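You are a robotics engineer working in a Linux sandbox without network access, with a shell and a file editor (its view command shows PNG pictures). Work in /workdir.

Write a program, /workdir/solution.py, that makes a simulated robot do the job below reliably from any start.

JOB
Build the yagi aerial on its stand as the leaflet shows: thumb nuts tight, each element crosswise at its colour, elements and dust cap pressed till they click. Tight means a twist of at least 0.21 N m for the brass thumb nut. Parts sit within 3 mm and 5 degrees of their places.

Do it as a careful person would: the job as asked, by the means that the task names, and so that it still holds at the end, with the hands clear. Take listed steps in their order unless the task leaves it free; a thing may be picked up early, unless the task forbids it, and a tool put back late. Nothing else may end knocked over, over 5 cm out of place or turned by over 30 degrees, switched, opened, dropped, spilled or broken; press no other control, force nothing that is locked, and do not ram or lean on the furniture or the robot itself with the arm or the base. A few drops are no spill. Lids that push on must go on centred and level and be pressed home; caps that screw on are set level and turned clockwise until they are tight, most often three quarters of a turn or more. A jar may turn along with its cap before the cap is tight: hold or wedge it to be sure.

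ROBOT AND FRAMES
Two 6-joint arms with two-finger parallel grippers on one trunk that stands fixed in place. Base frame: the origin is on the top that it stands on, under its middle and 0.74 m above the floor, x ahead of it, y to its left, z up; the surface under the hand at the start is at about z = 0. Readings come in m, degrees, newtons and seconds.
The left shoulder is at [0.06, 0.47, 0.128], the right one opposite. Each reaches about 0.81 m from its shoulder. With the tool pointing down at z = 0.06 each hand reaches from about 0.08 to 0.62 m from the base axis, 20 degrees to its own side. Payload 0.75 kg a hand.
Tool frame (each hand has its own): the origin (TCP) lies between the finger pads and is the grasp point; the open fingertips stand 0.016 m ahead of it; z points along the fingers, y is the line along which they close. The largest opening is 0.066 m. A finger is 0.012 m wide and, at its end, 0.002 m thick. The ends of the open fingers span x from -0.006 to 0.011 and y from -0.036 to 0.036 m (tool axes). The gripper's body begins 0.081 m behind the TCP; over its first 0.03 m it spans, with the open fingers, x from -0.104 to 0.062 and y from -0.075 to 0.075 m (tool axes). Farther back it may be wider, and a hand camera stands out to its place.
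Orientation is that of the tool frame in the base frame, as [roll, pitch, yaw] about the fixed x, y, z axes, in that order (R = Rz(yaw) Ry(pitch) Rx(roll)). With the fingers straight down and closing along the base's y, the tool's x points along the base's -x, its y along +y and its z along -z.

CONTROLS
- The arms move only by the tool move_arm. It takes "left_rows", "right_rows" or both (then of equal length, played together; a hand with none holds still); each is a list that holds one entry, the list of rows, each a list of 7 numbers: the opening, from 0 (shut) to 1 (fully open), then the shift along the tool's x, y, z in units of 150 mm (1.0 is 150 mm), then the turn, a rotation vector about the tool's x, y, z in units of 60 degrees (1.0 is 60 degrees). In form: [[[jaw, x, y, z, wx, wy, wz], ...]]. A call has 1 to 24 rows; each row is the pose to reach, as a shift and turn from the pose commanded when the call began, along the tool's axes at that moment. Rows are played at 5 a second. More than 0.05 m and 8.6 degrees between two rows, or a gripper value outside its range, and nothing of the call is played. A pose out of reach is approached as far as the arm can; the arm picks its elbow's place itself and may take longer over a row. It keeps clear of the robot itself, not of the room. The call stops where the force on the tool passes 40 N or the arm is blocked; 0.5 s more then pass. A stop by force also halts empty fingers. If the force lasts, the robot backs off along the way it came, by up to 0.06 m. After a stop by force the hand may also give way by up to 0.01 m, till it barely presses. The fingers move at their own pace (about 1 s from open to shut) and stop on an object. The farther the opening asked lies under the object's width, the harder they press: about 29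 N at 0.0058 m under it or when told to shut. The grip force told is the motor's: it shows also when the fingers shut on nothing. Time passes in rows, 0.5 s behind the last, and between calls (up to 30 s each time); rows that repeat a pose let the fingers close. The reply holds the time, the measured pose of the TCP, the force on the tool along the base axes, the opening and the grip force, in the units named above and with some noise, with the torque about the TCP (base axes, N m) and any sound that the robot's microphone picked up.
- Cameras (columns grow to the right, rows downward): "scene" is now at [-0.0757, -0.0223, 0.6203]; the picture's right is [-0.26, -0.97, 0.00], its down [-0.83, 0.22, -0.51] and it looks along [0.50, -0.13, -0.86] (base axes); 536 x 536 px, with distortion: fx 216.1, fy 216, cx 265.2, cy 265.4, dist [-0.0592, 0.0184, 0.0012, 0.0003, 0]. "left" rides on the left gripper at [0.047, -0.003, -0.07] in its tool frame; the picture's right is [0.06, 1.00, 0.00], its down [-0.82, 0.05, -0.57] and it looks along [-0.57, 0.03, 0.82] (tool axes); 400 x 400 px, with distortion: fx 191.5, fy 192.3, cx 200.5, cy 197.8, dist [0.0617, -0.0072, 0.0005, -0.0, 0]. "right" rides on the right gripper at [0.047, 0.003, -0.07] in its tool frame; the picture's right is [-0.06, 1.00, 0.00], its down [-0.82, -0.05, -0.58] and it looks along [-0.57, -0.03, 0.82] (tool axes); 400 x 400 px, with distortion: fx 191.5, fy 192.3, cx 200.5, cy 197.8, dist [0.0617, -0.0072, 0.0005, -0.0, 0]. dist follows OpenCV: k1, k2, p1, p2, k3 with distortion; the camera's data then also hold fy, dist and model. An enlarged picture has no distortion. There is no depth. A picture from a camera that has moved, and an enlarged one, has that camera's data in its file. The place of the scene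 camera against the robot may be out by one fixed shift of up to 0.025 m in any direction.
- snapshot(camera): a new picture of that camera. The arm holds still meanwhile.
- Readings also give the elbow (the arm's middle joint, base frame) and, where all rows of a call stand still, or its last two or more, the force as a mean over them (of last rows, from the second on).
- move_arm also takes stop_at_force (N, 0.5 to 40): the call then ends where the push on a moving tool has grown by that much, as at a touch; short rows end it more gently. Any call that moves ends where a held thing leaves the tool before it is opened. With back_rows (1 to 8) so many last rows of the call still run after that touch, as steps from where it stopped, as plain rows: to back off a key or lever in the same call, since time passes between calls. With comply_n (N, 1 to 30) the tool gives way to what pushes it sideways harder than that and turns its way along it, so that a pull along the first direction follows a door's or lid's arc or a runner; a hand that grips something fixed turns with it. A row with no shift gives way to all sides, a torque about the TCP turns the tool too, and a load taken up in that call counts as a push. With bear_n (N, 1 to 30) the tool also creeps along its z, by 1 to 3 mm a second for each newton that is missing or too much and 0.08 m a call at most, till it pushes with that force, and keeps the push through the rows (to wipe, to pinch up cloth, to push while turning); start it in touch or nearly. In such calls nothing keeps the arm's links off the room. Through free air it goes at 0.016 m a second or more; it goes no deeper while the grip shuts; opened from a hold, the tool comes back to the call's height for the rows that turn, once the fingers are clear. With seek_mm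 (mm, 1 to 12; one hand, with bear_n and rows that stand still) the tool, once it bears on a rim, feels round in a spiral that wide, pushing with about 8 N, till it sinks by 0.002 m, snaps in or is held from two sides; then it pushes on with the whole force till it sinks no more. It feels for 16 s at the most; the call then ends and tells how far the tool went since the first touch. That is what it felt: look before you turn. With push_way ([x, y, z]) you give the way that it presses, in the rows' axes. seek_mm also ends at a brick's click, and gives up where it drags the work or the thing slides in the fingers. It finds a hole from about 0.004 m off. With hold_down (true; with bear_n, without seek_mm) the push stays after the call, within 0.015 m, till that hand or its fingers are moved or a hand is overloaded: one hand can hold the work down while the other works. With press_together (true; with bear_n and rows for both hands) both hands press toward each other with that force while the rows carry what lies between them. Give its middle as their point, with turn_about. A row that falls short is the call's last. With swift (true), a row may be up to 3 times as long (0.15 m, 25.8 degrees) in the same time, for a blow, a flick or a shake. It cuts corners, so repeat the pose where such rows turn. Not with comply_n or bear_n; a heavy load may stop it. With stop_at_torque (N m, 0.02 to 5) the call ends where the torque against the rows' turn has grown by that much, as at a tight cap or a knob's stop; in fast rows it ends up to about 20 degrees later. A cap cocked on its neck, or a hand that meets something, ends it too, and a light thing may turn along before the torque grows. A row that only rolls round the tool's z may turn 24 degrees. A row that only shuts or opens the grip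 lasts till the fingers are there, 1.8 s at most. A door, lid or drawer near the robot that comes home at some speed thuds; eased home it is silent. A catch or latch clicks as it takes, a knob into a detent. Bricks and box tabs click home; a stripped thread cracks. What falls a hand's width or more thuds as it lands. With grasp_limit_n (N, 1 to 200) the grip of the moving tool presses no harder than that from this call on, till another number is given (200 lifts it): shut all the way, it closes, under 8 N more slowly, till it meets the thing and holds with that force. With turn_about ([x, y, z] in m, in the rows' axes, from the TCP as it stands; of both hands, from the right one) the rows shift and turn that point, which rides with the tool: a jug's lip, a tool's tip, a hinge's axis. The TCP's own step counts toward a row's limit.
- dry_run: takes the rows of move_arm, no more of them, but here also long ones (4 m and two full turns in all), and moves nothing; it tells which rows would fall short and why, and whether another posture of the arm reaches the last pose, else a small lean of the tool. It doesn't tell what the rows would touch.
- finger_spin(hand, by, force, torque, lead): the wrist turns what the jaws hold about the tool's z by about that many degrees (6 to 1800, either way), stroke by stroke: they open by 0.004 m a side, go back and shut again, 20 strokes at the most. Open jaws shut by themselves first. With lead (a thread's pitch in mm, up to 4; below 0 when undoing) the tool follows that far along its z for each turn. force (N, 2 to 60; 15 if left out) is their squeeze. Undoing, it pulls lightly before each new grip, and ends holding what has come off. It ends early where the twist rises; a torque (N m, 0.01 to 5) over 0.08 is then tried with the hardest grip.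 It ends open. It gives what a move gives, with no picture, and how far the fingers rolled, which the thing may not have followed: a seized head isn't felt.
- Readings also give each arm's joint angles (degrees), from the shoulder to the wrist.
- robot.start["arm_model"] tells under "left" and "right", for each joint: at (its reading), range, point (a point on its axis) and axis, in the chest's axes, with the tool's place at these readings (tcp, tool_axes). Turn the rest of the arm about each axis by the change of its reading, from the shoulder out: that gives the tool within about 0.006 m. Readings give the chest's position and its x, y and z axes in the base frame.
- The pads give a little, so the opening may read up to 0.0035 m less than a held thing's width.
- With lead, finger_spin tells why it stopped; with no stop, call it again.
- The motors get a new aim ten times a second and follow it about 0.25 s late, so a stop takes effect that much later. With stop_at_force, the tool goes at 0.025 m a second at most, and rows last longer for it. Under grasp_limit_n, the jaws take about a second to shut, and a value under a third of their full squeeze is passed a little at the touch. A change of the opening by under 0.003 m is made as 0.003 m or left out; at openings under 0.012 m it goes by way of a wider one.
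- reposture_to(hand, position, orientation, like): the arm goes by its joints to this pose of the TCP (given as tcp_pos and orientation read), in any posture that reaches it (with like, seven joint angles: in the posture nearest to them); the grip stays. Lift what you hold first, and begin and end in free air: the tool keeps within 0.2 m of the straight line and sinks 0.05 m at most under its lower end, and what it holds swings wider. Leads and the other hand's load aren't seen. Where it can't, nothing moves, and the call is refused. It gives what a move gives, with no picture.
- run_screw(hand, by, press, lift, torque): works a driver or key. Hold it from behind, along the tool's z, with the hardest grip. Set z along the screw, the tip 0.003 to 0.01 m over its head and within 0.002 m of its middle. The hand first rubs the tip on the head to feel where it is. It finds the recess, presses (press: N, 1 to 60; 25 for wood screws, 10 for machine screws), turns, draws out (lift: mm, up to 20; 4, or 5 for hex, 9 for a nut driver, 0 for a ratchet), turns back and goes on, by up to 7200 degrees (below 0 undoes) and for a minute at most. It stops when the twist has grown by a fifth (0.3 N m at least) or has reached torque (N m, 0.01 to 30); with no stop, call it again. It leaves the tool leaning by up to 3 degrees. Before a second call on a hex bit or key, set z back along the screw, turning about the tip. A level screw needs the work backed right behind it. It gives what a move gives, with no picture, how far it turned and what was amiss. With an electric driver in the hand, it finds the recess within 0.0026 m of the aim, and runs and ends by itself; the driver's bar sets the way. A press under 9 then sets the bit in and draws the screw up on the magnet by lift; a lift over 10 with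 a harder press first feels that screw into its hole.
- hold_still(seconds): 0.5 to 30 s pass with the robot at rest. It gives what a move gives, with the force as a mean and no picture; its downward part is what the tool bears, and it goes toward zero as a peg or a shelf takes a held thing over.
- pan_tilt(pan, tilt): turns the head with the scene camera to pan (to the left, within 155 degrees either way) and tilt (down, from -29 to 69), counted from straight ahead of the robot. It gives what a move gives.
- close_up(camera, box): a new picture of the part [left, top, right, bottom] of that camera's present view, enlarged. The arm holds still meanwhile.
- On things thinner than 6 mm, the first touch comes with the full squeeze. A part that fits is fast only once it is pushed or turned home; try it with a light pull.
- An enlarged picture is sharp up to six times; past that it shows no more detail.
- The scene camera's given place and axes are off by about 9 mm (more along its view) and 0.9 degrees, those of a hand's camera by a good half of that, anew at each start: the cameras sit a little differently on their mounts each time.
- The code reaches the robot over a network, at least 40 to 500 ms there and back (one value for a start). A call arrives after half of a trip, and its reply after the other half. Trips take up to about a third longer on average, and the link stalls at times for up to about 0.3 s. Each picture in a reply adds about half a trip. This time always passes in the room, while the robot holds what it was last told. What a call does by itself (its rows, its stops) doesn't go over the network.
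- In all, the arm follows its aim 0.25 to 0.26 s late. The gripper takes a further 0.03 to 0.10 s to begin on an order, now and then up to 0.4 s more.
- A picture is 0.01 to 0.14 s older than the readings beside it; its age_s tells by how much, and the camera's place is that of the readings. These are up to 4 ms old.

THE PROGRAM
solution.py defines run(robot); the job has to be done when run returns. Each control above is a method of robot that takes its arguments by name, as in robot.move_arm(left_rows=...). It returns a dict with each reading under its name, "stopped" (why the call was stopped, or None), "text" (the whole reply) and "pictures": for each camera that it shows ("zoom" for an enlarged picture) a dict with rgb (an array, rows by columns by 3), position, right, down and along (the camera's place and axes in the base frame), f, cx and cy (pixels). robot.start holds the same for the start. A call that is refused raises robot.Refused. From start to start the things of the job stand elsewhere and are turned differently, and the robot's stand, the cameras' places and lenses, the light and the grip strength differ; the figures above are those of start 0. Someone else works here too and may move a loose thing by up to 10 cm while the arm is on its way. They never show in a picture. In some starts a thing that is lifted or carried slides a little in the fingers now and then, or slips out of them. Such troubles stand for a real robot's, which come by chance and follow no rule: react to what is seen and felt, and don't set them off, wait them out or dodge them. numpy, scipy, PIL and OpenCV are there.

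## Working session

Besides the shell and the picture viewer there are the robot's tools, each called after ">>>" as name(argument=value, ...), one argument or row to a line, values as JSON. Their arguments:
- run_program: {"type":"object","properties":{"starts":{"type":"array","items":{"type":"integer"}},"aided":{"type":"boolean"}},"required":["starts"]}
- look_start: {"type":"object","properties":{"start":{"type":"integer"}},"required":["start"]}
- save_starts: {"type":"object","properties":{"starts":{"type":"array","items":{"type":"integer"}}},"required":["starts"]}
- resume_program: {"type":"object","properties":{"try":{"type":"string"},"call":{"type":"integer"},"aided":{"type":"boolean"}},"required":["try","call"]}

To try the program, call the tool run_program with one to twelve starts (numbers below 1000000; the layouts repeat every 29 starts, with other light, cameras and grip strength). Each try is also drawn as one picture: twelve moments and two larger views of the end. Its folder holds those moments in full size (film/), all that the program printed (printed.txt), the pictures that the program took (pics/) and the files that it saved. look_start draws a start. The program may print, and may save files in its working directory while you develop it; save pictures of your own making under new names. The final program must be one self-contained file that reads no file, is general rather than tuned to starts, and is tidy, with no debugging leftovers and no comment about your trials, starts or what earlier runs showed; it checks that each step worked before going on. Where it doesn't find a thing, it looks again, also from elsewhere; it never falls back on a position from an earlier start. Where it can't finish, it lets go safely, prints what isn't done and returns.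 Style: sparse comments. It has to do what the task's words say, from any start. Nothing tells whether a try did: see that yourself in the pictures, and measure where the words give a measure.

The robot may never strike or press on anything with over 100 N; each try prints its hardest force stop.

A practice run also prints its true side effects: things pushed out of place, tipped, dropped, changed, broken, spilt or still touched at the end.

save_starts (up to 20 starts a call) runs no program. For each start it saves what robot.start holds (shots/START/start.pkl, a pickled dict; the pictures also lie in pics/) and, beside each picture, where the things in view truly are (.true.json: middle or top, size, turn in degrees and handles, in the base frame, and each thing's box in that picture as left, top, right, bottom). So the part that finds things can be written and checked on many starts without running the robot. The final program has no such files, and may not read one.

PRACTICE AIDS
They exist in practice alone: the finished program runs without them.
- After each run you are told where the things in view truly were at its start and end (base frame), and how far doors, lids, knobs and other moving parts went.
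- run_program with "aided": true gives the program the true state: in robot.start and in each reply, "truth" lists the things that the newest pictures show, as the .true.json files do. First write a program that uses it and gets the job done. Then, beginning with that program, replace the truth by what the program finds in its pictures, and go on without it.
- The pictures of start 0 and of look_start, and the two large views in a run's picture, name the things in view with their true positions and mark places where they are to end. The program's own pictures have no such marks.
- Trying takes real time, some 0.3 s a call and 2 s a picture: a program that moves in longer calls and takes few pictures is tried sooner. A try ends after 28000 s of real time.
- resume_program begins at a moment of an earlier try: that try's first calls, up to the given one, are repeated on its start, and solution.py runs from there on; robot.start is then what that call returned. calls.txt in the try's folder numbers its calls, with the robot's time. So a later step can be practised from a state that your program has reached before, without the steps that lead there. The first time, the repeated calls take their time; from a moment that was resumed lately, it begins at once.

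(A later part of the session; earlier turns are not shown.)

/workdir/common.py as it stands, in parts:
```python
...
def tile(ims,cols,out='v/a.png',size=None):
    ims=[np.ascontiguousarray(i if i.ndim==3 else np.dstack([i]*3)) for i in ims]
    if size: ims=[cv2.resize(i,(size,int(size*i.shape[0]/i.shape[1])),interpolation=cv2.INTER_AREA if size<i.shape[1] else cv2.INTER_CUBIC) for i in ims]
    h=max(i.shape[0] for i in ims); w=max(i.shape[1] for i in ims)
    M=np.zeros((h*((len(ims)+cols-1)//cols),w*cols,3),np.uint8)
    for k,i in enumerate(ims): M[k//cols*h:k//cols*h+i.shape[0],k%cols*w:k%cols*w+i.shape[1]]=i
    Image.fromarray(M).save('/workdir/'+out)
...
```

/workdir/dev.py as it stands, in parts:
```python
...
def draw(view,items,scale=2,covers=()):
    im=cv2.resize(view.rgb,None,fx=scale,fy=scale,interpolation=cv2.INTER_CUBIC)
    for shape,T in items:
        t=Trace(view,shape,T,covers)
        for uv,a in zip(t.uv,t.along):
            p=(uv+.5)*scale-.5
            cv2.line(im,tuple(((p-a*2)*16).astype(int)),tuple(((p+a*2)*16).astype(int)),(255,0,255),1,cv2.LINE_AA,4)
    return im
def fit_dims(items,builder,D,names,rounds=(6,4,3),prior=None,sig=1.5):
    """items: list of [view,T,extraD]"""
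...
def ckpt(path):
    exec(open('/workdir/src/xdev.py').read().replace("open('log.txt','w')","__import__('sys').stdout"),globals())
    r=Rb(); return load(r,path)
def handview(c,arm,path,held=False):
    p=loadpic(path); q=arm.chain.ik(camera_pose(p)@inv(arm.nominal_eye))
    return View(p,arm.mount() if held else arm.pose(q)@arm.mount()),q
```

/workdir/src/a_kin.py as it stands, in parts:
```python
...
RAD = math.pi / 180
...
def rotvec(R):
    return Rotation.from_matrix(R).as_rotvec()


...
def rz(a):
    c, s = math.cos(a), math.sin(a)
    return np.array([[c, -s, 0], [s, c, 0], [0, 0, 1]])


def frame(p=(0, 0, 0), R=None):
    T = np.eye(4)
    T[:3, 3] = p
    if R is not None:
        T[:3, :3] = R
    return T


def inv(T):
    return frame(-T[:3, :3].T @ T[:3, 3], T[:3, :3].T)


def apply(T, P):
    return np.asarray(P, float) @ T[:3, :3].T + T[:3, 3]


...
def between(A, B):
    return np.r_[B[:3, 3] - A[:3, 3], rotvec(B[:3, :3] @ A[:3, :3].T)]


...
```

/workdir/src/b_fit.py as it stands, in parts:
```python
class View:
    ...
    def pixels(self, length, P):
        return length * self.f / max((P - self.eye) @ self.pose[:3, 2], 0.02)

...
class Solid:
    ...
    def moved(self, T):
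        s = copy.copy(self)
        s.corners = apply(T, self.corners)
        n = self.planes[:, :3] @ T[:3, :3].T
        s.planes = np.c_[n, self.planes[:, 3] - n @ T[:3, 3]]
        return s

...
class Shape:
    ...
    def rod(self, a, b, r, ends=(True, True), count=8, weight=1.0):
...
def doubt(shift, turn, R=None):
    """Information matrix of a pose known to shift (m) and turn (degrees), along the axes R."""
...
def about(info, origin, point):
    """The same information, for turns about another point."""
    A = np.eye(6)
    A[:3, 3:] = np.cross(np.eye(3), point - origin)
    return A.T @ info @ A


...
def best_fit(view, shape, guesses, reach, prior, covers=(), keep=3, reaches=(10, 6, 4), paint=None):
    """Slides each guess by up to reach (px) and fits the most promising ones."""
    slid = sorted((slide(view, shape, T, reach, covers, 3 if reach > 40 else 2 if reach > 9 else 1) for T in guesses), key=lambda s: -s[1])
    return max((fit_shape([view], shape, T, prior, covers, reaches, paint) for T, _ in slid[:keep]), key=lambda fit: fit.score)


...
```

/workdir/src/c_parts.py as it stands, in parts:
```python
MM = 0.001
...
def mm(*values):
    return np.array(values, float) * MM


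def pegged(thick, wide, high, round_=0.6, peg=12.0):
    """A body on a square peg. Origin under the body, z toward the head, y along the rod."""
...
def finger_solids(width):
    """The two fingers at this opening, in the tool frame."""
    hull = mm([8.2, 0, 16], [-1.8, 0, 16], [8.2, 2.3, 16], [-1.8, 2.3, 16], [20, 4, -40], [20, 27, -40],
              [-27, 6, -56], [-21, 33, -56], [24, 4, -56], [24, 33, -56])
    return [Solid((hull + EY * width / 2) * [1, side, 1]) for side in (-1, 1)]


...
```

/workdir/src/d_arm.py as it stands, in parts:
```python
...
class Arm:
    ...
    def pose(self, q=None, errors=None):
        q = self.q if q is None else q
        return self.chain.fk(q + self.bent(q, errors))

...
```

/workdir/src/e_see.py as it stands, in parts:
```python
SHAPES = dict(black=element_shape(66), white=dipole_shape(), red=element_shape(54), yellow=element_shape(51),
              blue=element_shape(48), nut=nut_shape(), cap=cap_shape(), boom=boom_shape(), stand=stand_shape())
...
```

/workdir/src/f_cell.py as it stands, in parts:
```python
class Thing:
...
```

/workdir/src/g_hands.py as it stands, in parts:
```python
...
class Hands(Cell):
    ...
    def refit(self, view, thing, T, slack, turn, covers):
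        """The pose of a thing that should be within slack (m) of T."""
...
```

```bash
cd /workdir; cat src/g_hands.py src/xdev.py src/x6.py dev.py
```

```text
BACK = 0.035


class Grasp:
    """A way to hold a part: the tool's pose in the part's frame, and the width between the fingers."""

    def __init__(self, point, approach, closing, width, cost=0.0, centre=3.2):
        self.T = frame(point, np.c_[np.cross(closing, approach), closing, approach]) @ frame(mm(-centre, 0, -16))
        self.width, self.cost, self.opening = width * MM, cost, (width + 14) * MM


def backed(T, distance):
    return T @ frame([0, 0, -distance])


def raised(T, height):
    return shifted(T, EZ * height)


@functools.lru_cache(None)
def grasps(kind):
    """Ways to carry a part as it lies."""
    if kind in ORDER:
        down = EX
        styles = ([(mm(-3.2, 0, 11), EY, 24, 0.3), (mm(3.5, 0, 9), EZ, 42, 0), (mm(3, 0, 27), EY, 10, 1), (mm(2.5, 0, -7.5), EY, 8, 1.5)]
                  if kind == 'white' else [(mm(3.6, 0, 14), EY, 18, 0), (mm(3, 0, 4), EZ, 32.6, 0.3), (mm(2.5, 0, -7.5), EY, 8, 1.2)])
    else:
        down, width = -EZ, 30 if kind == 'nut' else 16
        styles = [(mm(0, 0, 4 if kind == 'nut' else 5), rz(a * RAD)[:, 0], width, 0) for a in range(0, 180, 15)]
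    found, alone = [], [Thing(kind, np.eye(4))]
    for (point, closing, width, cost), tilt, side, rise in itertools.product(styles, (0, 15, -15, 30, -30), (1, -1), (0, 2.5)):
        lift = (rise + 5 * abs(math.sin(tilt * RAD))) * MM
        if kind in ORDER or not rise:
            grasp = Grasp(point - down * lift, rot(closing * tilt * RAD) @ down, closing * side, width,
                          cost + abs(tilt) / (30 if kind in ORDER else 5) + rise / 3, dict(nut=0.0, cap=2.0).get(kind, 3.2))
            if gap(gripper(round(width) + 5), grasp.T, alone) > 0.0014:
                found.append(grasp)
    return found


@functools.lru_cache(None)
def slanted(kind):
    """Ways to take a lying element so that the hand can stand it up."""
    found = []
    for tilt, cost in ((40, 0), (35, 0.3), (44, 0.3)):
        approach = np.array([math.cos(tilt * RAD), 0, -math.sin(tilt * RAD)])
        if kind == 'white':
            corner, wire = mm(-8, 0, 20.9), mm(0, 0, 13.7)
            point = corner + approach * ((wire - corner) @ approach - 3 * MM) + np.cross(EY, approach) * MM
        else:
            point = mm(4.2, 0, 15.8) + np.cross(EY, approach) * 5 * MM
        found.append(Grasp(point, approach, EY, 24 if kind == 'white' else 18, cost))
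    return found


class Hands(Cell):
    """Finding, taking and laying down loose things."""

    def reachable(self, arm, T, opening, things, back=BACK):
        """How free (up to 5 mm) the fingers are on their way in to T; below zero where they cannot go."""
        qs = [arm.solve(backed(T, d)) for d in (0, back)]
        if any(q is None or q[4] < 0.22 or q[2] < 0.33 for q in qs):
            return -1.0
        hand = gripper(round(opening / MM / 2) * 2)
        if lowest(hand, T) < -0.001 or gap(hand, T, things, 0.002) < 0.0002:
            return -1.0
        return min([gap(hand, backed(T, d), things, 0.005) for d in (0.003, 0.012, 0.024)] + [self.room(arm, qs[1], things, opening, 0.005)])

    def choices(self, T, options, things, arms=None, count=6):
        """The best (cost, arm, grasp) for a part at T."""
        ranked = []
        for arm, grasp in itertools.product(arms or self.arms, options):
            q = arm.solve(T @ grasp.T)
            if q is not None:
                lean = math.acos(min(1, -(T @ grasp.T)[2, 2]))
                ranked.append((grasp.cost + 0.5 * lean + 0.15 * self.effort(q, arm.q) + max(0, 0.8 - q[2]) * 2, arm, grasp))
        found = []
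        for cost, arm, grasp in sorted(ranked, key=lambda r: r[0]):
            if len(found) >= count and cost > sorted(f[0] for f in found)[count - 1]:
                break
            for spare, extra in ((14, 0), (9, 0.8), (6, 2)):
                fitted = copy.copy(grasp)
                fitted.opening = grasp.width + spare * MM
                room = self.reachable(arm, T @ grasp.T, fitted.opening, things)
                if room > 0.0015:
                    found.append((cost + extra + max(0, 0.0045 - room) * 700, arm, fitted))
                    if room > 0.003:
                        break
        return sorted(found, key=lambda f: f[0])[:count]

    def inspect(self, place, arms=None, skip=0, span=0.2):
        """Looks closely at a place and what lies round it."""
        options = []
        for arm in sorted(arms or self.arms, key=lambda a: np.linalg.norm(a.chain.base[:2] - place[:2])):
            tall = [s for t in self.things() if t.kind != 'pole' and t.hi[2] > 0.015 and (t.built or t.kind not in STOCK) for s in t.solids]
            around = place + mm(*[[x, y, 2] for x in (-12, 0, 12) for y in (-12, 0, 12)])
            for q in self.viewpoints(arm, place, (0.19,) if not skip else (0.19, 0.25)):
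                eye = (arm.pose(q) @ arm.mount())[:3, 3]
                hidden = np.mean(np.any([s.hides(eye, around) for s in tall], 0))
                options.append((self.effort(q, arm.q) + 4 * hidden + 1.5 * (1 + arm.pose(q)[2, 2]) * 8, arm, q))
            if len(options) > 3:
                break
        options.sort(key=lambda o: o[0])
        for _, arm, q in options[min(skip * 5, len(options) - 1):]:
            if self.route(arm, q) is not None:
                arm.jaw = 1.0
                self.travel(arm, q)
                self.sight([arm.look(place, span)], place[:2], span * 1.4, True, arm.fingers())
                return

    def loose(self, kind):
        return [t for t in self.parts if t.kind == kind and not t.built]

    def confirm(self, part):
        """Makes sure of a part's pose; false if it is not there."""
        for skip in range(3):
            if part not in self.parts or part.sure:
                break
            self.inspect(part.middle, skip=skip)
        if part in self.parts and not part.sure:
            self.parts.remove(part)
        return part in self.parts

    def find(self, kind, near):
        """A loose part of this kind, closely seen."""
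        def hiding_places():
            yield from self.lost
            yield None
            yield from (np.array([0.15, y, 0.01]) for y in (0.62, -0.62))
            yield from (apply(self.stand.T, mm(x, 0, 10)) for x in (-20, 90, 400, 490, 250))
            yield from (np.array([x, y, 0.01]) for x, y in itertools.product((0.06, 0.3), (0.64, -0.64)))
            yield from (np.array([x, y * side, 0.01]) for side, x in zip((1, -1, 1, -1), (0.2, 0.33, 0.46, 0.1)) for y in np.arange(-0.6, 0.61, 0.15))
            yield None
        for place in hiding_places():
            while self.loose(kind):
                part = min(self.loose(kind), key=lambda t: np.linalg.norm(t.middle - near) - 0.05 * t.sure)
                if self.confirm(part) and part.kind == kind:
                    self.lost = []
                    return part
                self.lost.append(part.middle)
            if place is None:
                self.survey()
            else:
                self.inspect(place, span=0.3)
        raise Trouble('no %s part is to be found' % kind)

    def refit(self, view, thing, T, slack, turn, covers):
        """The pose of a thing that should be within slack (m) of T."""
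        scale = view.pixels(MM, apply(T, thing.shape.solids[0].corners.mean(0)))
        paint = view.paint.get(COLOUR.get(thing.kind, thing.kind))
        reaches = tuple(int(np.clip(k * scale, 3, 14)) for k in (3, 2, 1.2, 0.8))
        prior = doubt(slack, turn)
        fits = [fit_shape([view], thing.shape, T, prior, covers, reaches, paint)]
        if fits[0].score < 0.68:
            fits.append(best_fit(view, thing.shape, [T], 2 * slack / MM * scale, prior, covers, 1, reaches, paint))
        return max(fits, key=lambda fit: fit.score)

    def covers(self, arm, place, *without):
        near = [t for t in self.things(*without) if t.kind != 'pole' and max((t.lo - place).max(), (place - t.hi).max()) < 0.07]
        load = [s.moved(arm.pose() @ arm.hold) for s in arm.load.shape.solids] if arm.load else []
        return arm.fingers() + load + [s for t in near for s in t.solids]

    def pick(self, arm, part, grasp):
        arm.jaw = min(1.0, grasp.opening / WIDEST)
        self.travel(arm, arm.solve(backed(part.T @ grasp.T, BACK), 0))
        upright = 1.5 if part.kind in COLOUR else 5
        for distance in (0.02, 0.009):
            view = arm.look(part.middle, 0.085)
            fit = self.refit(view, part, part.T, 0.005, upright, self.covers(arm, part.middle, part))
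            self.debug('pick', part.kind, arm.hand, 'score', fit.score, 'shift', between(part.T, fit.T) * [1e3, 1e3, 1e3, 57, 57, 57], 'low', lowest(part.shape, fit.T) * 1e3)
            if fit.score < 0.5 or abs(fit.T[:3, 3] - part.T[:3, 3]).max() > 0.015:
                part.sure = False
                arm.move(backed(arm.pose(), 0.02))
                raise Trouble('the %s part is not where it was' % part.kind)
            part.put(fit.T)
            arm.move(backed(part.T @ grasp.T, distance), 0.005)
        goal = part.T @ grasp.T
        arm.settle(backed(goal, 0.009))
        stop = arm.move(goal, 0.003)
        arm.settle(goal, 0.0009, tries=2)
        self.debug('   at', between(goal, arm.pose()) * [1e3, 1e3, 1e3, 57, 57, 57], stop)
        width = arm.grip(0)
        arm.load, arm.hold = part, inv(arm.pose()) @ part.T
        self.debug('   width', width * 1e3, grasp.width * 1e3)
        if not grasp.width - 0.005 < width < grasp.width + 0.003:
            self.release(arm, grasp.opening)
            raise Trouble('the fingers missed the %s part' % part.kind)
        arm.move(raised(arm.pose(), 0.03))
        self.check_hold(arm, 0.003, 8)

    def check_hold(self, arm, slack=0.002, turn=4):
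        """Measures how the load sits in the fingers."""
        part = arm.load
        view = arm.look(apply(arm.hold, part.shape.solids[0].corners.mean(0)), 0.075, True)
        fit = self.refit(view, part, arm.hold, slack, turn, arm.fingers(True))
        self.debug('   hold', part.kind, fit.score, between(arm.hold, fit.T) * [1e3, 1e3, 1e3, 57, 57, 57])
        if fit.score < 0.45 or arm.width < 0.004:
            raise Trouble('the %s part has slipped' % part.kind)
        arm.hold = fit.T
        return view

    def release(self, arm, opening, back=BACK):
        part = arm.load
        part.put(arm.pose() @ arm.hold)
        part.sure, arm.load = False, None
        arm.grip(opening)
        arm.move(backed(arm.pose(), back))

    def lay(self, arm, T, opening):
        part = arm.load
        self.travel(arm, arm.solve(raised(T, 0.025) @ inv(arm.hold), 0))
        self.check_hold(arm)
        arm.move(raised(T, 0.008) @ inv(arm.hold))
        arm.move(T @ inv(arm.hold), 0.003)
        self.release(arm, opening)
        part.put(T)
        part.sure = True

    def spots(self, part, near, extra=()):
        """Free places on the bench for a part, the nearest first."""
        things = self.things(part) + list(extra)
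        places = [np.array([x, y, 0.0]) for x in np.arange(0.13, 0.48, 0.025) for y in np.arange(-0.6, 0.61, 0.04)]
        disc = Shape(0)
        disc.solids = [prism((0, 0), 0.036, 0.001, 0.02, 16)]
        return (p for p in sorted(places, key=lambda p: np.linalg.norm((p - near)[:2])) if gap(disc, frame(p), things, 0.012) >= 0.012)

    def restage(self, part, takers, near, extra=()):
        """Lays a part where one of the takers, each (arm, grasp), can get it."""
        things = self.things(part)
        carriers = [c for arm in self.arms for c in self.choices(part.T, grasps(part.kind), things, [arm], 5)]
        carriers.sort(key=lambda c: c[0])
        best, half = None, 0.008 if part.kind == 'white' else 0.006
        for count, p in enumerate(self.spots(part, near, extra) if carriers else []):
            if best and count > best[-1] + 12:
                break
            for yaw, (taker, slant) in itertools.product(np.arange(12) * 30 * RAD, takers):
                T = lying(p + EZ * half, yaw) if part.kind in ORDER else frame(p, rz(yaw))
                q = taker.solve(T @ slant.T, 12 * RAD)
                if q is None or q[4] < 0.5 or q[2] < 0.7:
                    continue
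                base = slant.cost + 2 * np.linalg.norm((p - near)[:2]) + 0.3 * abs(q[3]) + 0.1 * abs(q[5])
                if best and base + carriers[0][0] > best[0] or self.reachable(taker, T @ slant.T, slant.opening + 0.01, things + list(extra)) < 0.004:
                    continue
                for cost, arm, grasp in carriers:
                    there = arm.solve(T @ grasp.T)
                    if there is not None:
                        cost += base + 0.15 * self.effort(there, arm.solve(part.T @ grasp.T)) + 0.3 * (arm is not taker)
                        if (not best or cost < best[0]) and self.reachable(arm, T @ grasp.T, grasp.opening, things) > 0.003:
                            best = (cost, arm, grasp, T, count)
        if not best:
            raise Trouble('no way to move the %s part' % part.kind)
        _, arm, grasp, T, _ = best
        self.debug('restage', part.kind, arm.hand, 'width', grasp.width, 'open', grasp.opening, 'from', part.middle * 1e3, 'to', T[:3, 3] * 1e3)
        self.pick(arm, part, grasp)
        self.lay(arm, T, grasp.width + 0.012)

    def fetch(self, kind, takers, near):
        """Gets a part of this kind into the hand of one of the takers; returns that arm."""
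        for moved in range(3):
            part = self.find(kind, near)
            things = self.things(part)
            direct = [c for arm in self.arms for c in self.choices(part.T, [g for a, g in takers if a is arm], things, [arm], 1)]
            cost, arm, grasp = min(direct, key=lambda c: c[0], default=(9, None, None))
            self.debug('fetch', kind, part.middle * 1e3, 'cost', cost)
            if cost < 2.5 + 2 * moved:
                self.pick(arm, part, grasp)
                return arm
            self.restage(part, takers if kind in ORDER else [(a, g) for a, g in takers if g is grasps(kind)[0]], near)
        raise Trouble('the %s part is hard to get at' % kind)


import pickle,time,os,traceback
from PIL import Image
np.set_printoptions(precision=2,suppress=True,linewidth=170)
LOG=open('log.txt','w'); T0=time.time()
class Proxy:
    def __init__(s,robot): s.r=robot; s.n=0; s.start=robot.start; s.Refused=robot.Refused; s.truth={}; s.clock=0
    def __getattr__(s,k):
        f=getattr(s.r,k)
        def g(**kw):
            r=f(**kw); s.n+=1; s.clock=r.get('clock',s.clock)
            for l in r.get('text','').split('\n'):
                if any(w in l for w in('sound','click','thud','crack','heard','left the')): print('   SAY',s.n,l[:200],file=LOG,flush=True)
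            return r
        return g
def debug(self,*a): print(f'[{self.robot.n}]',*[round(float(x),3) if isinstance(x,(float,np.floating)) else x for x in a],file=LOG,flush=True)
def snap(self,tag,place=None,size=90):
    self.robot.pan_tilt(pan=0,tilt=56); w=self.robot.snapshot(camera='scene')['pictures']['scene']; v=View(w,self.scene_error@camera_pose(w))
    c=np.clip(v.project(apply(self.stand.T,mm(40,0,60)) if place is None else place)-size/2,0,536-size).astype(int).tolist()
    z=self.robot.close_up(camera='scene',box=c+[x+size for x in c])['pictures']['zoom']
    Image.fromarray(z['rgb']).save(f'snap_{self.robot.n:04d}_{tag}.png')
def save(c,name):
    arms=[{k:v for k,v in a.__dict__.items() if k not in('robot','chain','load')} for a in c.arms]
    th=lambda t:None if t is None else dict(kind=t.kind,T=t.T,sure=t.sure,built=t.built,corners=[s.corners for s in t.shape.solids],rows=t.shape.rows if t.kind=='furniture' else None,extra={k:v for k,v in t.__dict__.items() if k in('slot','home')})
    extra={k:v for k,v in c.__dict__.items() if k not in('robot','arms','body','furniture','parts','stand','boom') and isinstance(v,(int,float,list,dict,np.ndarray,bool))}
    try: pickle.dumps(extra)
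    except Exception: extra=dict(scene_error=c.scene_error)
    pickle.dump(dict(n=c.robot.n,start=c.robot.start,arms=arms,furniture=[th(t) for t in c.furniture],parts=[th(t) for t in c.parts],stand=th(c.stand),boom=th(c.boom),extra=extra),open(f'ck_{name}.pkl','wb'))
    c.debug('CHECKPOINT',name,'calls',c.robot.n,'clock',c.robot.clock,'real',round(time.time()-T0),'cpu',round(time.process_time()))
def load(robot,path):
    d=pickle.load(open(path,'rb')); robot.start=d['start']; robot.n=d['n']; c=Job(robot)
    for a,s in zip(c.arms,d['arms']): a.__dict__.update(s)
    def th(x):
        if x is None: return None
        sh=None
        if x['kind']=='furniture': sh=Shape(0); sh.solids=[Solid(k) for k in x['corners']]; sh.rows=x['rows']
        t=Thing(x['kind'],x['T'],sh,x['sure']); t.built=x['built']; t.__dict__.update(x.get('extra',{})); return t
    c.furniture=[th(x) for x in d['furniture']]; c.parts=[th(x) for x in d['parts']]; c.stand=th(d['stand']); c.boom=th(d['boom']); c.__dict__.update(d['extra'])
    return c
Cell.debug=debug; Cell.snap=snap
def run(robot):
    c=load(Proxy(robot),'/workdir/runs/025_start1/ck_nuts.pkl')
    arm=c.fetch('black',c.inserters(0),c.socket(0)[:3,3]); save(c,'held')
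    home=c.insert(arm,0); c.snap('in',home[:3,3])
    for h in (0.002,-0.002,-0.007,-0.012,-0.018):
        stop=arm.move(raised(home,h)@inv(arm.hold),0.002)
        c.check_hold(arm)
        c.debug('push',h,stop,between(home,arm.pose()@arm.hold)*[1e3,1e3,1e3,57,57,57],arm.reply[arm.hand+'_wrist_force'])
    c.debug(arm.reply['text'],list(arm.reply))
from common import *
import os,time
for f in sorted(os.path.basename(p)[:-3] for p in glob.glob('/workdir/src/[a-m]_*.py')): exec(open(f'/workdir/src/{f}.py').read())
def draw(view,items,scale=2,covers=()):
    im=cv2.resize(view.rgb,None,fx=scale,fy=scale,interpolation=cv2.INTER_CUBIC)
    for shape,T in items:
        t=Trace(view,shape,T,covers)
        for uv,a in zip(t.uv,t.along):
            p=(uv+.5)*scale-.5
            cv2.line(im,tuple(((p-a*2)*16).astype(int)),tuple(((p+a*2)*16).astype(int)),(255,0,255),1,cv2.LINE_AA,4)
    return im
def fit_dims(items,builder,D,names,rounds=(6,4,3),prior=None,sig=1.5):
    """items: list of [view,T,extraD]"""
    import inspect
    D={**{k:p.default for k,p in inspect.signature(builder).parameters.items() if k in names},**D}
    for reach in rounds:
        tr=[]
        for it in items:
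            sh=builder(**{**D,**it[2]}); it[1]=fit_shape([it[0]],sh,it[1],doubt(.03,4) if prior is None else prior,reaches=(reach,)).T
            t=Trace(it[0],sh,it[1]); t.search(reach); tr.append(t)
        n=len(names); N=n+6*len(items)
        H=np.zeros((N,N)); g=np.zeros(N)
        for k,(it,t) in enumerate(zip(items,tr)):
            miss,w,J=t.misses(it[1],reach*.4); eye=apply(inv(it[1]),it[0].eye)
            Jd=np.zeros((len(miss),n))
            for j,nm in enumerate(names):
                P,_,_,_,idx=builder(**{**D,**it[2],nm:D[nm]+1e-3}).seen(eye)
                m={i:p for i,p in zip(idx,P)}; P2=np.array([m.get(i,p) for i,p in zip(t.index,t.P)])
                dd=(P2-t.P)/1e-3; dd[np.linalg.norm(dd,axis=1)>.005]=0
                Jd[:,j]=((dd@it[1][:3,:3].T)*J[:,:3]).sum(1)
            F=np.zeros((len(miss),N)); F[:,:n]=Jd; F[:,n+6*k:n+6*k+6]=J
            H+=(F*w[:,None]).T@F; g+=F.T@(w*miss)
            H[n+6*k:n+6*k+6,n+6*k:n+6*k+6]+=doubt(.03,4)
        H[:n,:n]+=np.eye(n)/sig**2
        x=np.linalg.solve(H,g)
        for j,nm in enumerate(names): D[nm]+=x[j]
        for k,it in enumerate(items): it[1]=nudged(it[1],x[n+6*k:n+6*k+6])
    sd=np.sqrt(np.diag(np.linalg.inv(H)))
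    print({nm:(round(float(D[nm]),2),round(float(sd[j]),2)) for j,nm in enumerate(names)})
    return D
class Rb: pass
def ckpt(path):
    exec(open('/workdir/src/xdev.py').read().replace("open('log.txt','w')","__import__('sys').stdout"),globals())
    r=Rb(); return load(r,path)
def handview(c,arm,path,held=False):
    p=loadpic(path); q=arm.chain.ik(camera_pose(p)@inv(arm.nominal_eye))
    return View(p,arm.mount() if held else arm.pose(q)@arm.mount()),q
```

```bash
cd /workdir; cat runs/026_start1/log.txt; cat runs/026_start1/printed.txt | tail -20; ls runs/026_start1 runs/026_start1/pics | head -60; cat pics.py common.py; python3 pics.py -16 99
```

```text
[308] fetch black [169.94 606.7    8.58] cost 0.559
[310] pick black left score 0.8 shift [-0.83  0.12 -2.49  2.15  0.33  0.62] low 0.185
[312] pick black left score 0.791 shift [-0.1  -0.06  0.04  0.47  0.16  0.06] low 0.412
[320]    at [-2.06  1.81 -0.9   0.13 -0.24  0.4 ] None
[321]    width 16.9 18.0
[323]    hold black 0.812 [ 0.12  1.46 -0.19  0.31 -0.93  0.07]
[323] CHECKPOINT held calls 323 clock 508.1 real 281 cpu 5
[325]    hold black 0.727 [-0.44  0.25  0.34 -2.73 -0.22 -2.63]
[326]    boom 0.65 [ 0.49 -0.91  2.24] [-0.1  -0.04 -0.1 ]
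[328]    hold black 0.718 [ 0.1   0.05 -0.13 -0.5   0.12 -0.34]
[329]    boom 0.64 [ 0.53 -0.82  1.62] [-0.05 -0.04 -0.13]
[335]    settle 0.204
[336]    hold black 0.72 [ 0.01  0.03 -0.06 -0.51 -0.21 -0.21]
[338]    hold black 0.677 [-0.48 -0.09  0.78  0.89 -0.5   0.18]
[338]    in [-0.27  1.21  9.17  0.65 -0.72 -0.86] [-0.7, -8.1, 13.6]
[340]    hold black 0.725 [ 0.3   0.12 -0.65 -1.04  0.04 -0.16]
[341]    boom 0.651 [ 0.35 -0.93  1.84] [-0.06 -0.07 -0.15]
[343]    hold black 0.728 [-0.03  0.03  0.25 -0.17  0.53 -0.15]
[344]    boom 0.674 [ 0.4  -0.57  1.57] [-0.06 -0.05 -0.12]
[346]    settle 0.484
[347]    hold black 0.737 [ 0.02 -0.03 -0.19  0.15 -0.54  0.12]
[349]    hold black 0.679 [ 0.74 -0.43 -1.12  1.64  4.4  -0.71]
[349]    in [ 1.22 -2.13 11.65 -5.19 -2.28 -1.11] [7.9, -13.4, 4.9]
[351]    hold black 0.694 [-0.03 -0.03  0.54  0.44  1.82  0.19]
[352]    boom 0.63 [ 0.53 -0.57  1.29] [ 0.04 -0.04 -0.18]
[354]    hold black 0.683 [ 0.07  0.01 -0.    0.08  0.69  0.1 ]
[355]    boom 0.648 [ 0.39 -0.76  1.8 ] [-0.03 -0.06 -0.11]
[356]    settle 0.62
[357]    hold black 0.736 [ 0.12 -0.11  0.54  1.03  1.57  1.26]
[359]    hold black 0.683 [-0.46  0.1  -0.21 -0.59 -2.99 -1.09]
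[359]    in [-0.95  1.36  9.58  3.05 -1.09  0.89] [7.2, -12.9, 0.6]
Traceback (most recent call last):
  File "solution.py", line 1886, in run
    home=c.insert(arm,0); c.snap('in',home[:3,3])
  File "solution.py", line 1841, in insert
    raise Trouble('the %s element does not go into its socket' % ORDER[slot])
<run_path>.Trouble: the black element does not go into its socket
runs/026_start1:
calls.txt
ck_held.pkl
film
film.png
log.txt
pics
printed.txt
solution.py

runs/026_start1/pics:
339_scene.json
339_scene.png
340_zoom.json
340_zoom.png
341_zoom.json
341_zoom.png
342_zoom.json
342_zoom.png
343_zoom.json
343_zoom.png
345_scene.json
345_scene.png
346_zoom.json
346_zoom.png
347_zoom.json
347_zoom.png
349_scene.json
349_scene.png
350_zoom.json
350_zoom.png
351_zoom.json
351_zoom.png
353_zoom.json
353_zoom.png
355_zoom.json
355_zoom.png
357_zoom.json
357_zoom.png
369_zoom.json
369_zoom.png
371_zoom.json
371_zoom.png
372_zoom.json
372_zoom.png
374_zoom.json
374_zoom.png
375_zoom.json
375_zoom.png
382_zoom.json
382_zoom.png
384_zoom.json
384_zoom.png
386_zoom.json
386_zoom.png
387_zoom.json
387_zoom.png
389_zoom.json
389_zoom.png
390_zoom.json
from common import *
import sys
d=sys.argv[1] if len(sys.argv)>1 and '/' in sys.argv[1] else last()
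a,b=[int(x) for x in sys.argv[-2:]]
F=[f for f in sorted(glob.glob(d+'/pics/*_zoom.png'),key=lambda f:int(f.split('/')[-1].split('_')[0])) if Image.open(f).size[0]==400][a:b]
ims=[np.array(Image.open(f).convert('RGB')) for f in F]
for im,f in zip(ims,F): cv2.putText(im,f.split('/')[-1][:4],(5,25),0,.8,(255,0,255),2)
tile(ims,4,size=400)
import numpy as np, cv2, pickle, json
def project(p, P):
    P=np.asarray(P,float); d=P-p['position']
    z=d@p['along']; x=d@p['right']/z; y=d@p['down']/z
    if 'dist' in p:
        k1,k2,p1,p2,k3=p['dist']; r=x*x+y*y; g=1+r*(k1+r*(k2+r*k3))
        x,y=x*g+2*p1*x*y+p2*(r+2*x*x), y*g+p1*(r+2*y*y)+2*p2*x*y
    return np.stack([p['cx']+p['f']*x,p['cy']+p.get('fy',p['f'])*y],-1)
def ortho(p,z=0,x0=0.0,x1=0.75,y0=-0.8,y1=0.8,res=0.002):
    xs=np.arange(x1,x0,-res); ys=np.arange(y1,y0,-res)
    X,Y=np.meshgrid(xs,ys,indexing='ij')
    uv=project(p,np.stack([X,Y,X*0+z],-1)).astype(np.float32)
    return cv2.remap(p['rgb'],uv[...,0],uv[...,1],cv2.INTER_CUBIC)
def start(s): return pickle.load(open(f'/workdir/shots/{s}/start.pkl','rb'))
from PIL import Image
import glob
def tile(ims,cols,out='v/a.png',size=None):
    ims=[np.ascontiguousarray(i if i.ndim==3 else np.dstack([i]*3)) for i in ims]
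    if size: ims=[cv2.resize(i,(size,int(size*i.shape[0]/i.shape[1])),interpolation=cv2.INTER_AREA if size<i.shape[1] else cv2.INTER_CUBIC) for i in ims]
    h=max(i.shape[0] for i in ims); w=max(i.shape[1] for i in ims)
    M=np.zeros((h*((len(ims)+cols-1)//cols),w*cols,3),np.uint8)
    for k,i in enumerate(ims): M[k//cols*h:k//cols*h+i.shape[0],k%cols*w:k%cols*w+i.shape[1]]=i
    Image.fromarray(M).save('/workdir/'+out)
def last(): return sorted(glob.glob('/workdir/runs/*'))[-1]
np.set_printoptions(precision=2,suppress=True,linewidth=170)
def loadpic(path):
    p={k:(np.array(v) if isinstance(v,list) else v) for k,v in json.load(open(path+'.json')).items()}
    p['rgb']=np.array(Image.open(path+'.png').convert('RGB')); return p
def hit(p,uv,z):
    uv=np.array(uv,float); d=p['along']+np.outer((uv[...,0]-p['cx'])/p['f'],p['right'])+np.outer((uv[...,1]-p['cy'])/p['f'],p['down'])
    return p['position']+d*((z-p['position'][2])/d[:,2])[:,None]
```

View /workdir/v/a.png

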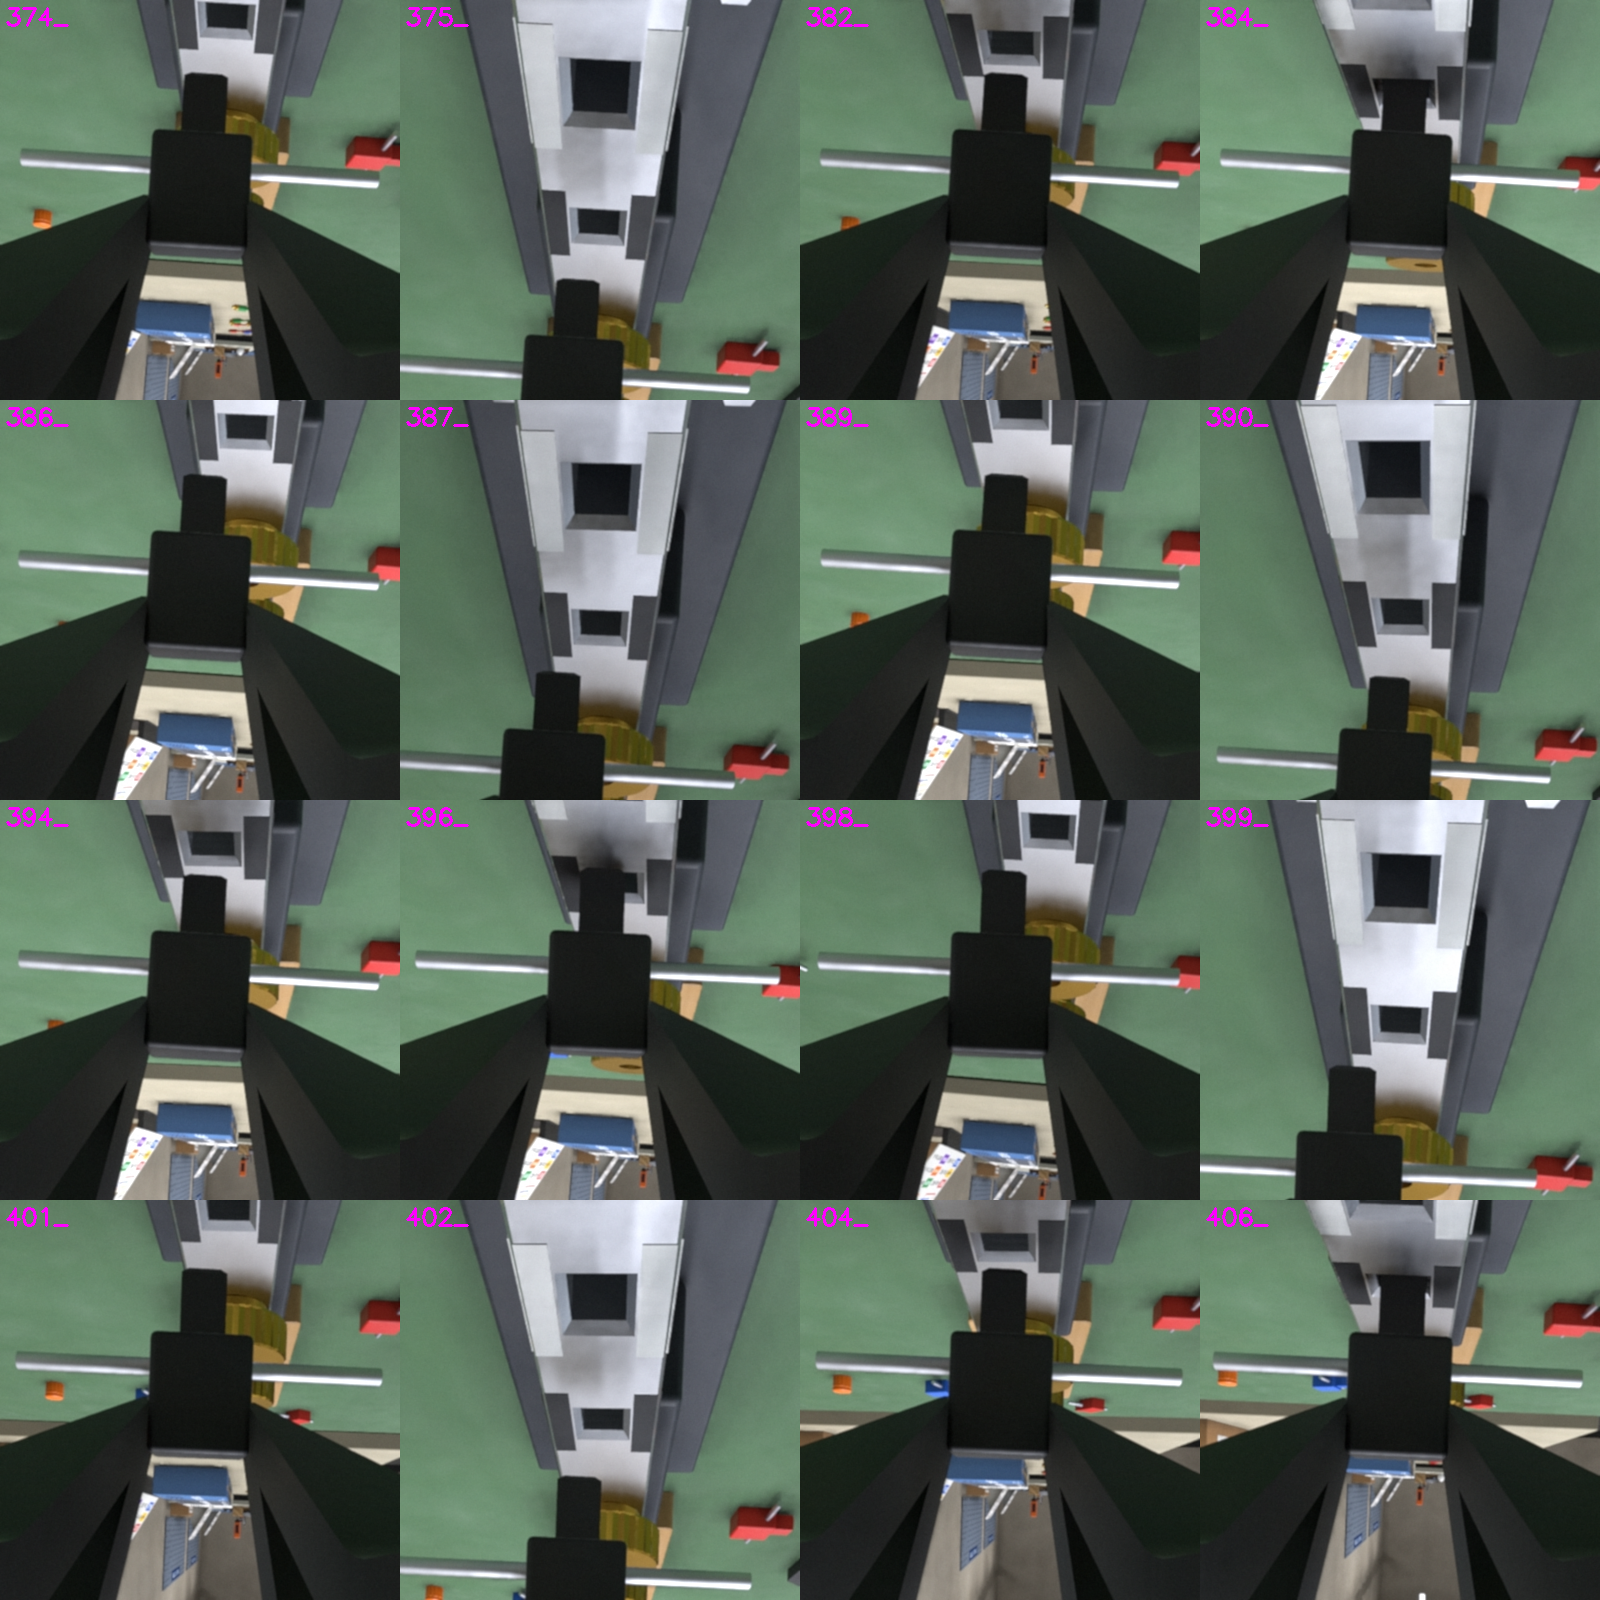

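```bash
cd /workdir; cat > t1.py <<'E'
from dev import *
c=ckpt('runs/026_start1/ck_held.pkl'); arm=c.arms[0]
ims=[]
for n in (382,384,396,406):
    v,q=handview(c,arm,f'runs/026_start1/pics/{n}_zoom',True)
    fit=c.refit(v,Thing('black',arm.hold),arm.hold,0.003,6,finger_solids(0.017))
    B=inv(arm.pose(q))@c.boom.T
    f2=best_fit(v,SHAPES['boom'],[B],v.pixels(.004,fit.T[:3,3]),about(doubt(.002,.5),fit.T[:3,3],B[:3,3]),finger_solids(.017)+[s.moved(fit.T) for s in SHAPES['black'].solids],1,(12,8,5,3))
    rel=inv(f2.T@frame([.1,0,0],rz(math.pi)))@fit.T
    print(n,fit.score,f2.score,rel[:3,3]*1e3,rotvec(rel[:3,:3])*57.3,apply(rel,mm(0,0,-12))*1e3, q/RAD)
    ims.append(draw(v,[(SHAPES['black'],fit.T),(SHAPES['boom'],f2.T)],2))
tile(ims,2)
E
python3 t1.py
```

```text
382 0.6923234158212365 0.7134294321804912 [-0.33 -0.36 18.56] [-0.49  0.37 -4.11] [-0.41 -0.46  6.56] [ 59.55  26.13  90.33 -24.   107.89 150.92]
384 0.7053337980038111 0.7397395321338746 [ 1.58 -0.26  9.17] [ 0.38 -0.74 -7.54] [ 1.74 -0.19 -2.83] [ 59.81  26.83  90.96 -24.11 106.58 150.95]
396 0.6756218180655044 0.711852551278397 [-2.97 -1.72 12.39] [-1.42  5.32 -7.73] [-4.1  -1.94  0.44] [ 59.91  25.75  91.64 -24.3  105.41 151.46]
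406 0.6946072177070791 0.697118369028916 [ 0.42  0.45 10.31] [ 0.48 -3.18 -5.62] [ 1.09  0.51 -1.67] [ 60.12  32.54  85.9  -25.56 114.44 151.88]
```

View /workdir/v/a.png

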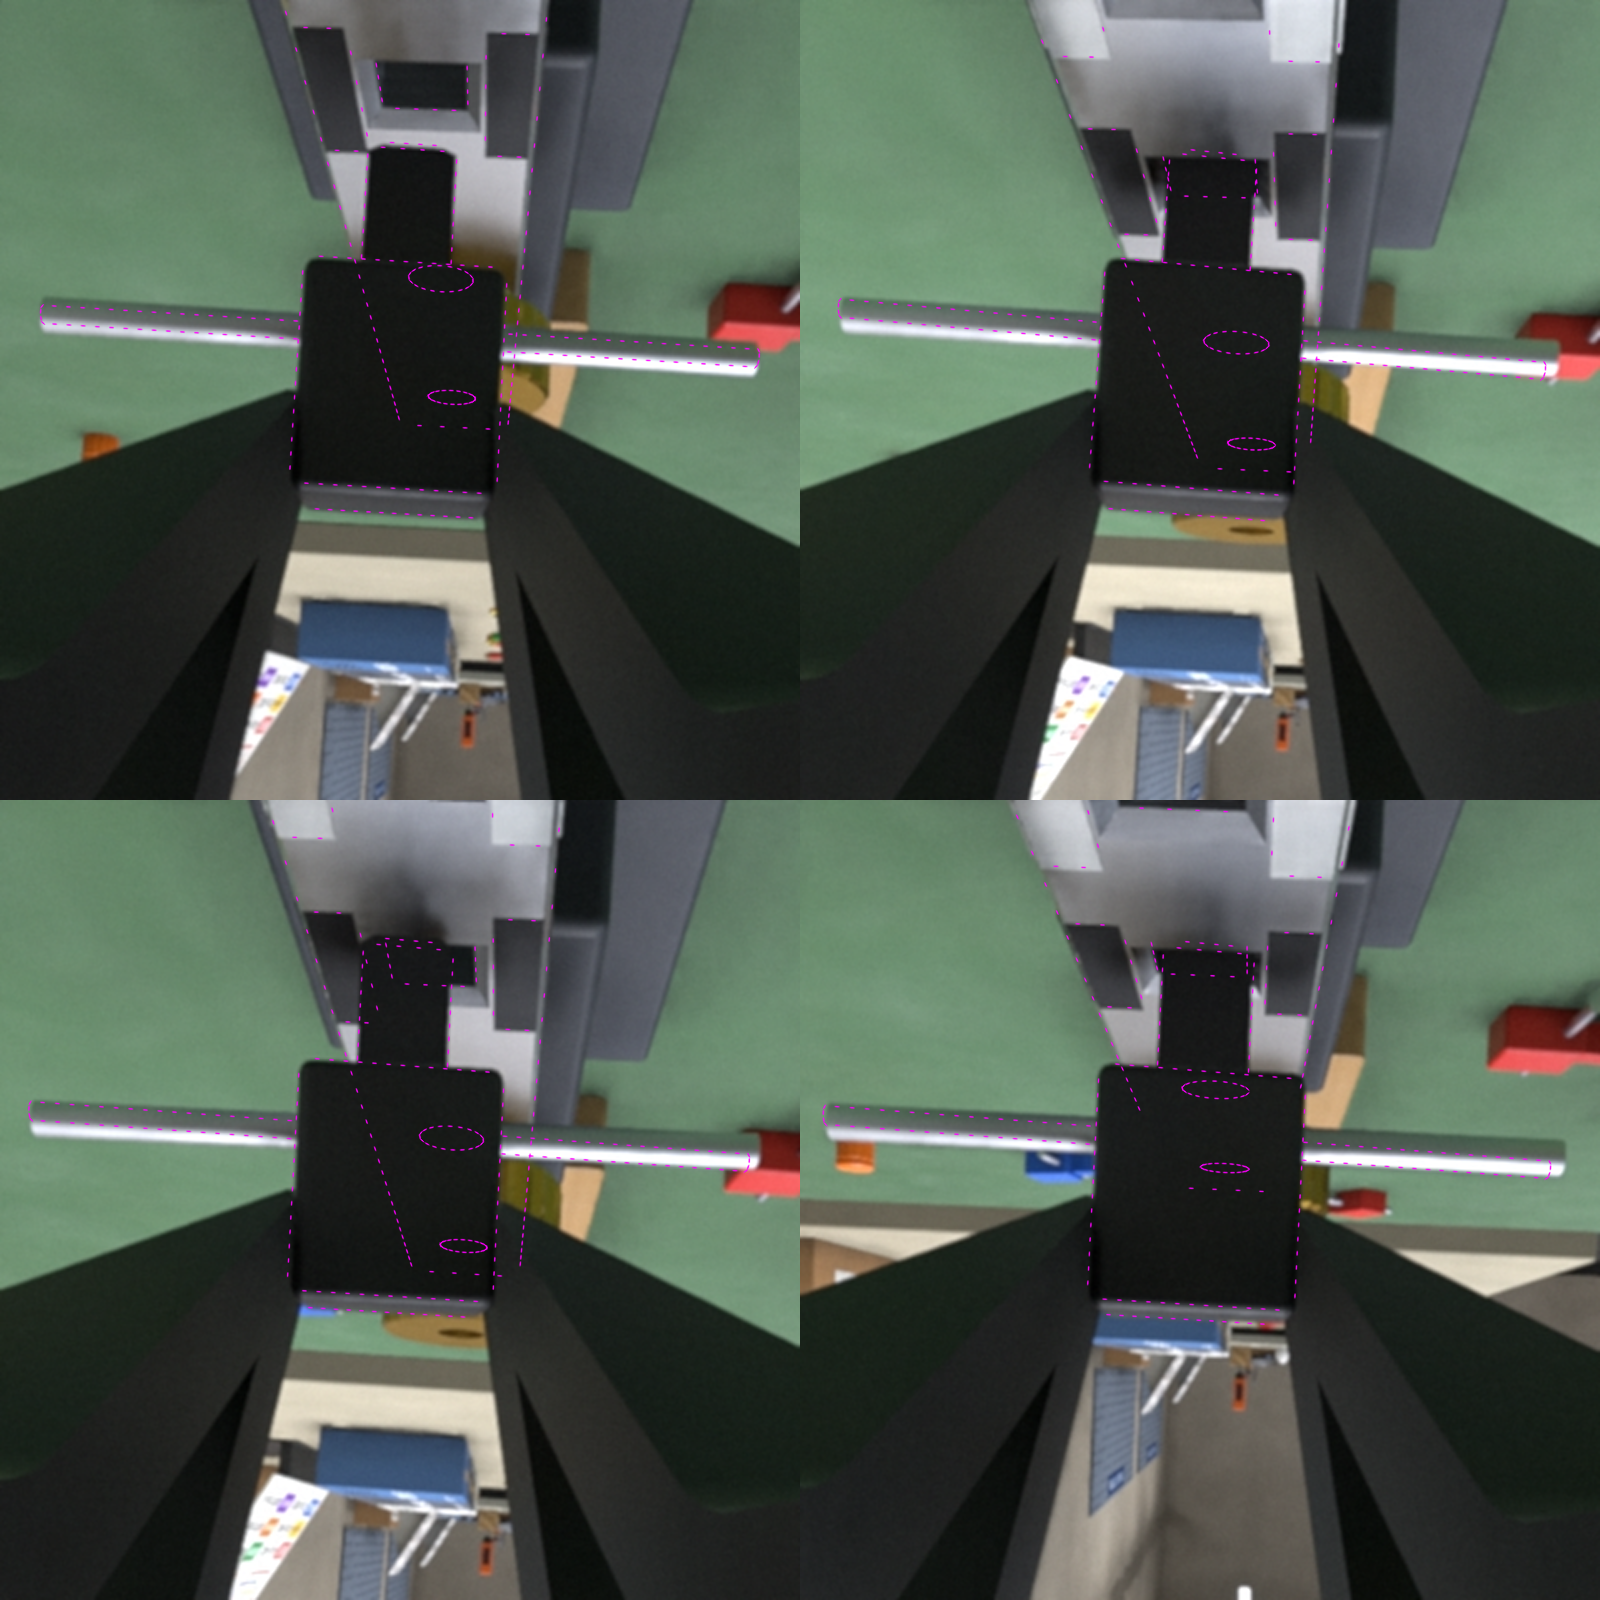

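```bash
cd /workdir; cat > t1.py <<'E'
from dev import *
c=ckpt('runs/026_start1/ck_held.pkl'); arm=c.arms[0]
def build(span=66,wide=17.9,high=20.4,level=5.3,peg=12.2,r=1.5,thick=12):
    s = pegged(thick, wide, high, peg=peg)
    for side in (-1, 1):
        s.rod(mm(0, side * wide / 2, level), mm(0, side * span / 2, level), r * MM, (False, True), weight=0.6)
    return s
items=[]
for n in (372,374,382,386,389,394,398,401,404):
    v,q=handview(c,arm,f'runs/026_start1/pics/{n}_zoom',True)
    fit=c.refit(v,Thing('black',arm.hold,build()),arm.hold,0.003,6,finger_solids(0.017))
    items.append([v,fit.T,{}])
part=[p for p in c.parts if p.kind=='black'][0]
for n in (355,357):
    v,q=handview(c,arm,f'runs/026_start1/pics/{n}_zoom')
    fit=c.refit(v,Thing('black',part.T,build()),part.T,0.003,6,[])
    items.append([v,fit.T,{}])
D=fit_dims(items,build,{},['span','high','level','peg','r','thick'],rounds=(6,4,3,3,3))
for it in items: print(between(items[0][1],it[1])*[1e3,1e3,1e3,57,57,57])
tile([draw(it[0],[(build(**D),it[1])],2) for it in (items[0],items[7],items[9],items[10])],2)
E
python3 t1.py
```

```text
{'span': (66.0, 1.5), 'high': (20.86, 0.05), 'level': (4.92, 0.04), 'peg': (12.57, 0.04), 'r': (1.56, 0.01), 'thick': (10.06, 0.2)}
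[0. 0. 0. 0. 0. 0.]
[ 0.08  0.03 -0.23 -0.2   0.25 -0.11]
[ 0.06  0.01 -0.21 -0.18  0.17 -0.13]
[-0.07  0.05 -0.16 -0.42 -0.35 -0.13]
[-0.11  0.07 -0.03 -0.52 -0.15 -0.19]
[-0.08  0.05 -0.15 -0.44 -0.39 -0.15]
[ 0.93 -0.36 -1.56  0.87  5.02 -0.7 ]
[ 0.91 -0.34 -1.55  1.02  5.36 -0.59]
[ 0.93 -0.33 -1.65  0.96  5.16 -0.62]
[156.48 596.41 -20.9  118.74 -92.75  42.79]
[156.51 596.23 -21.32 118.86 -92.8   43.04]
```

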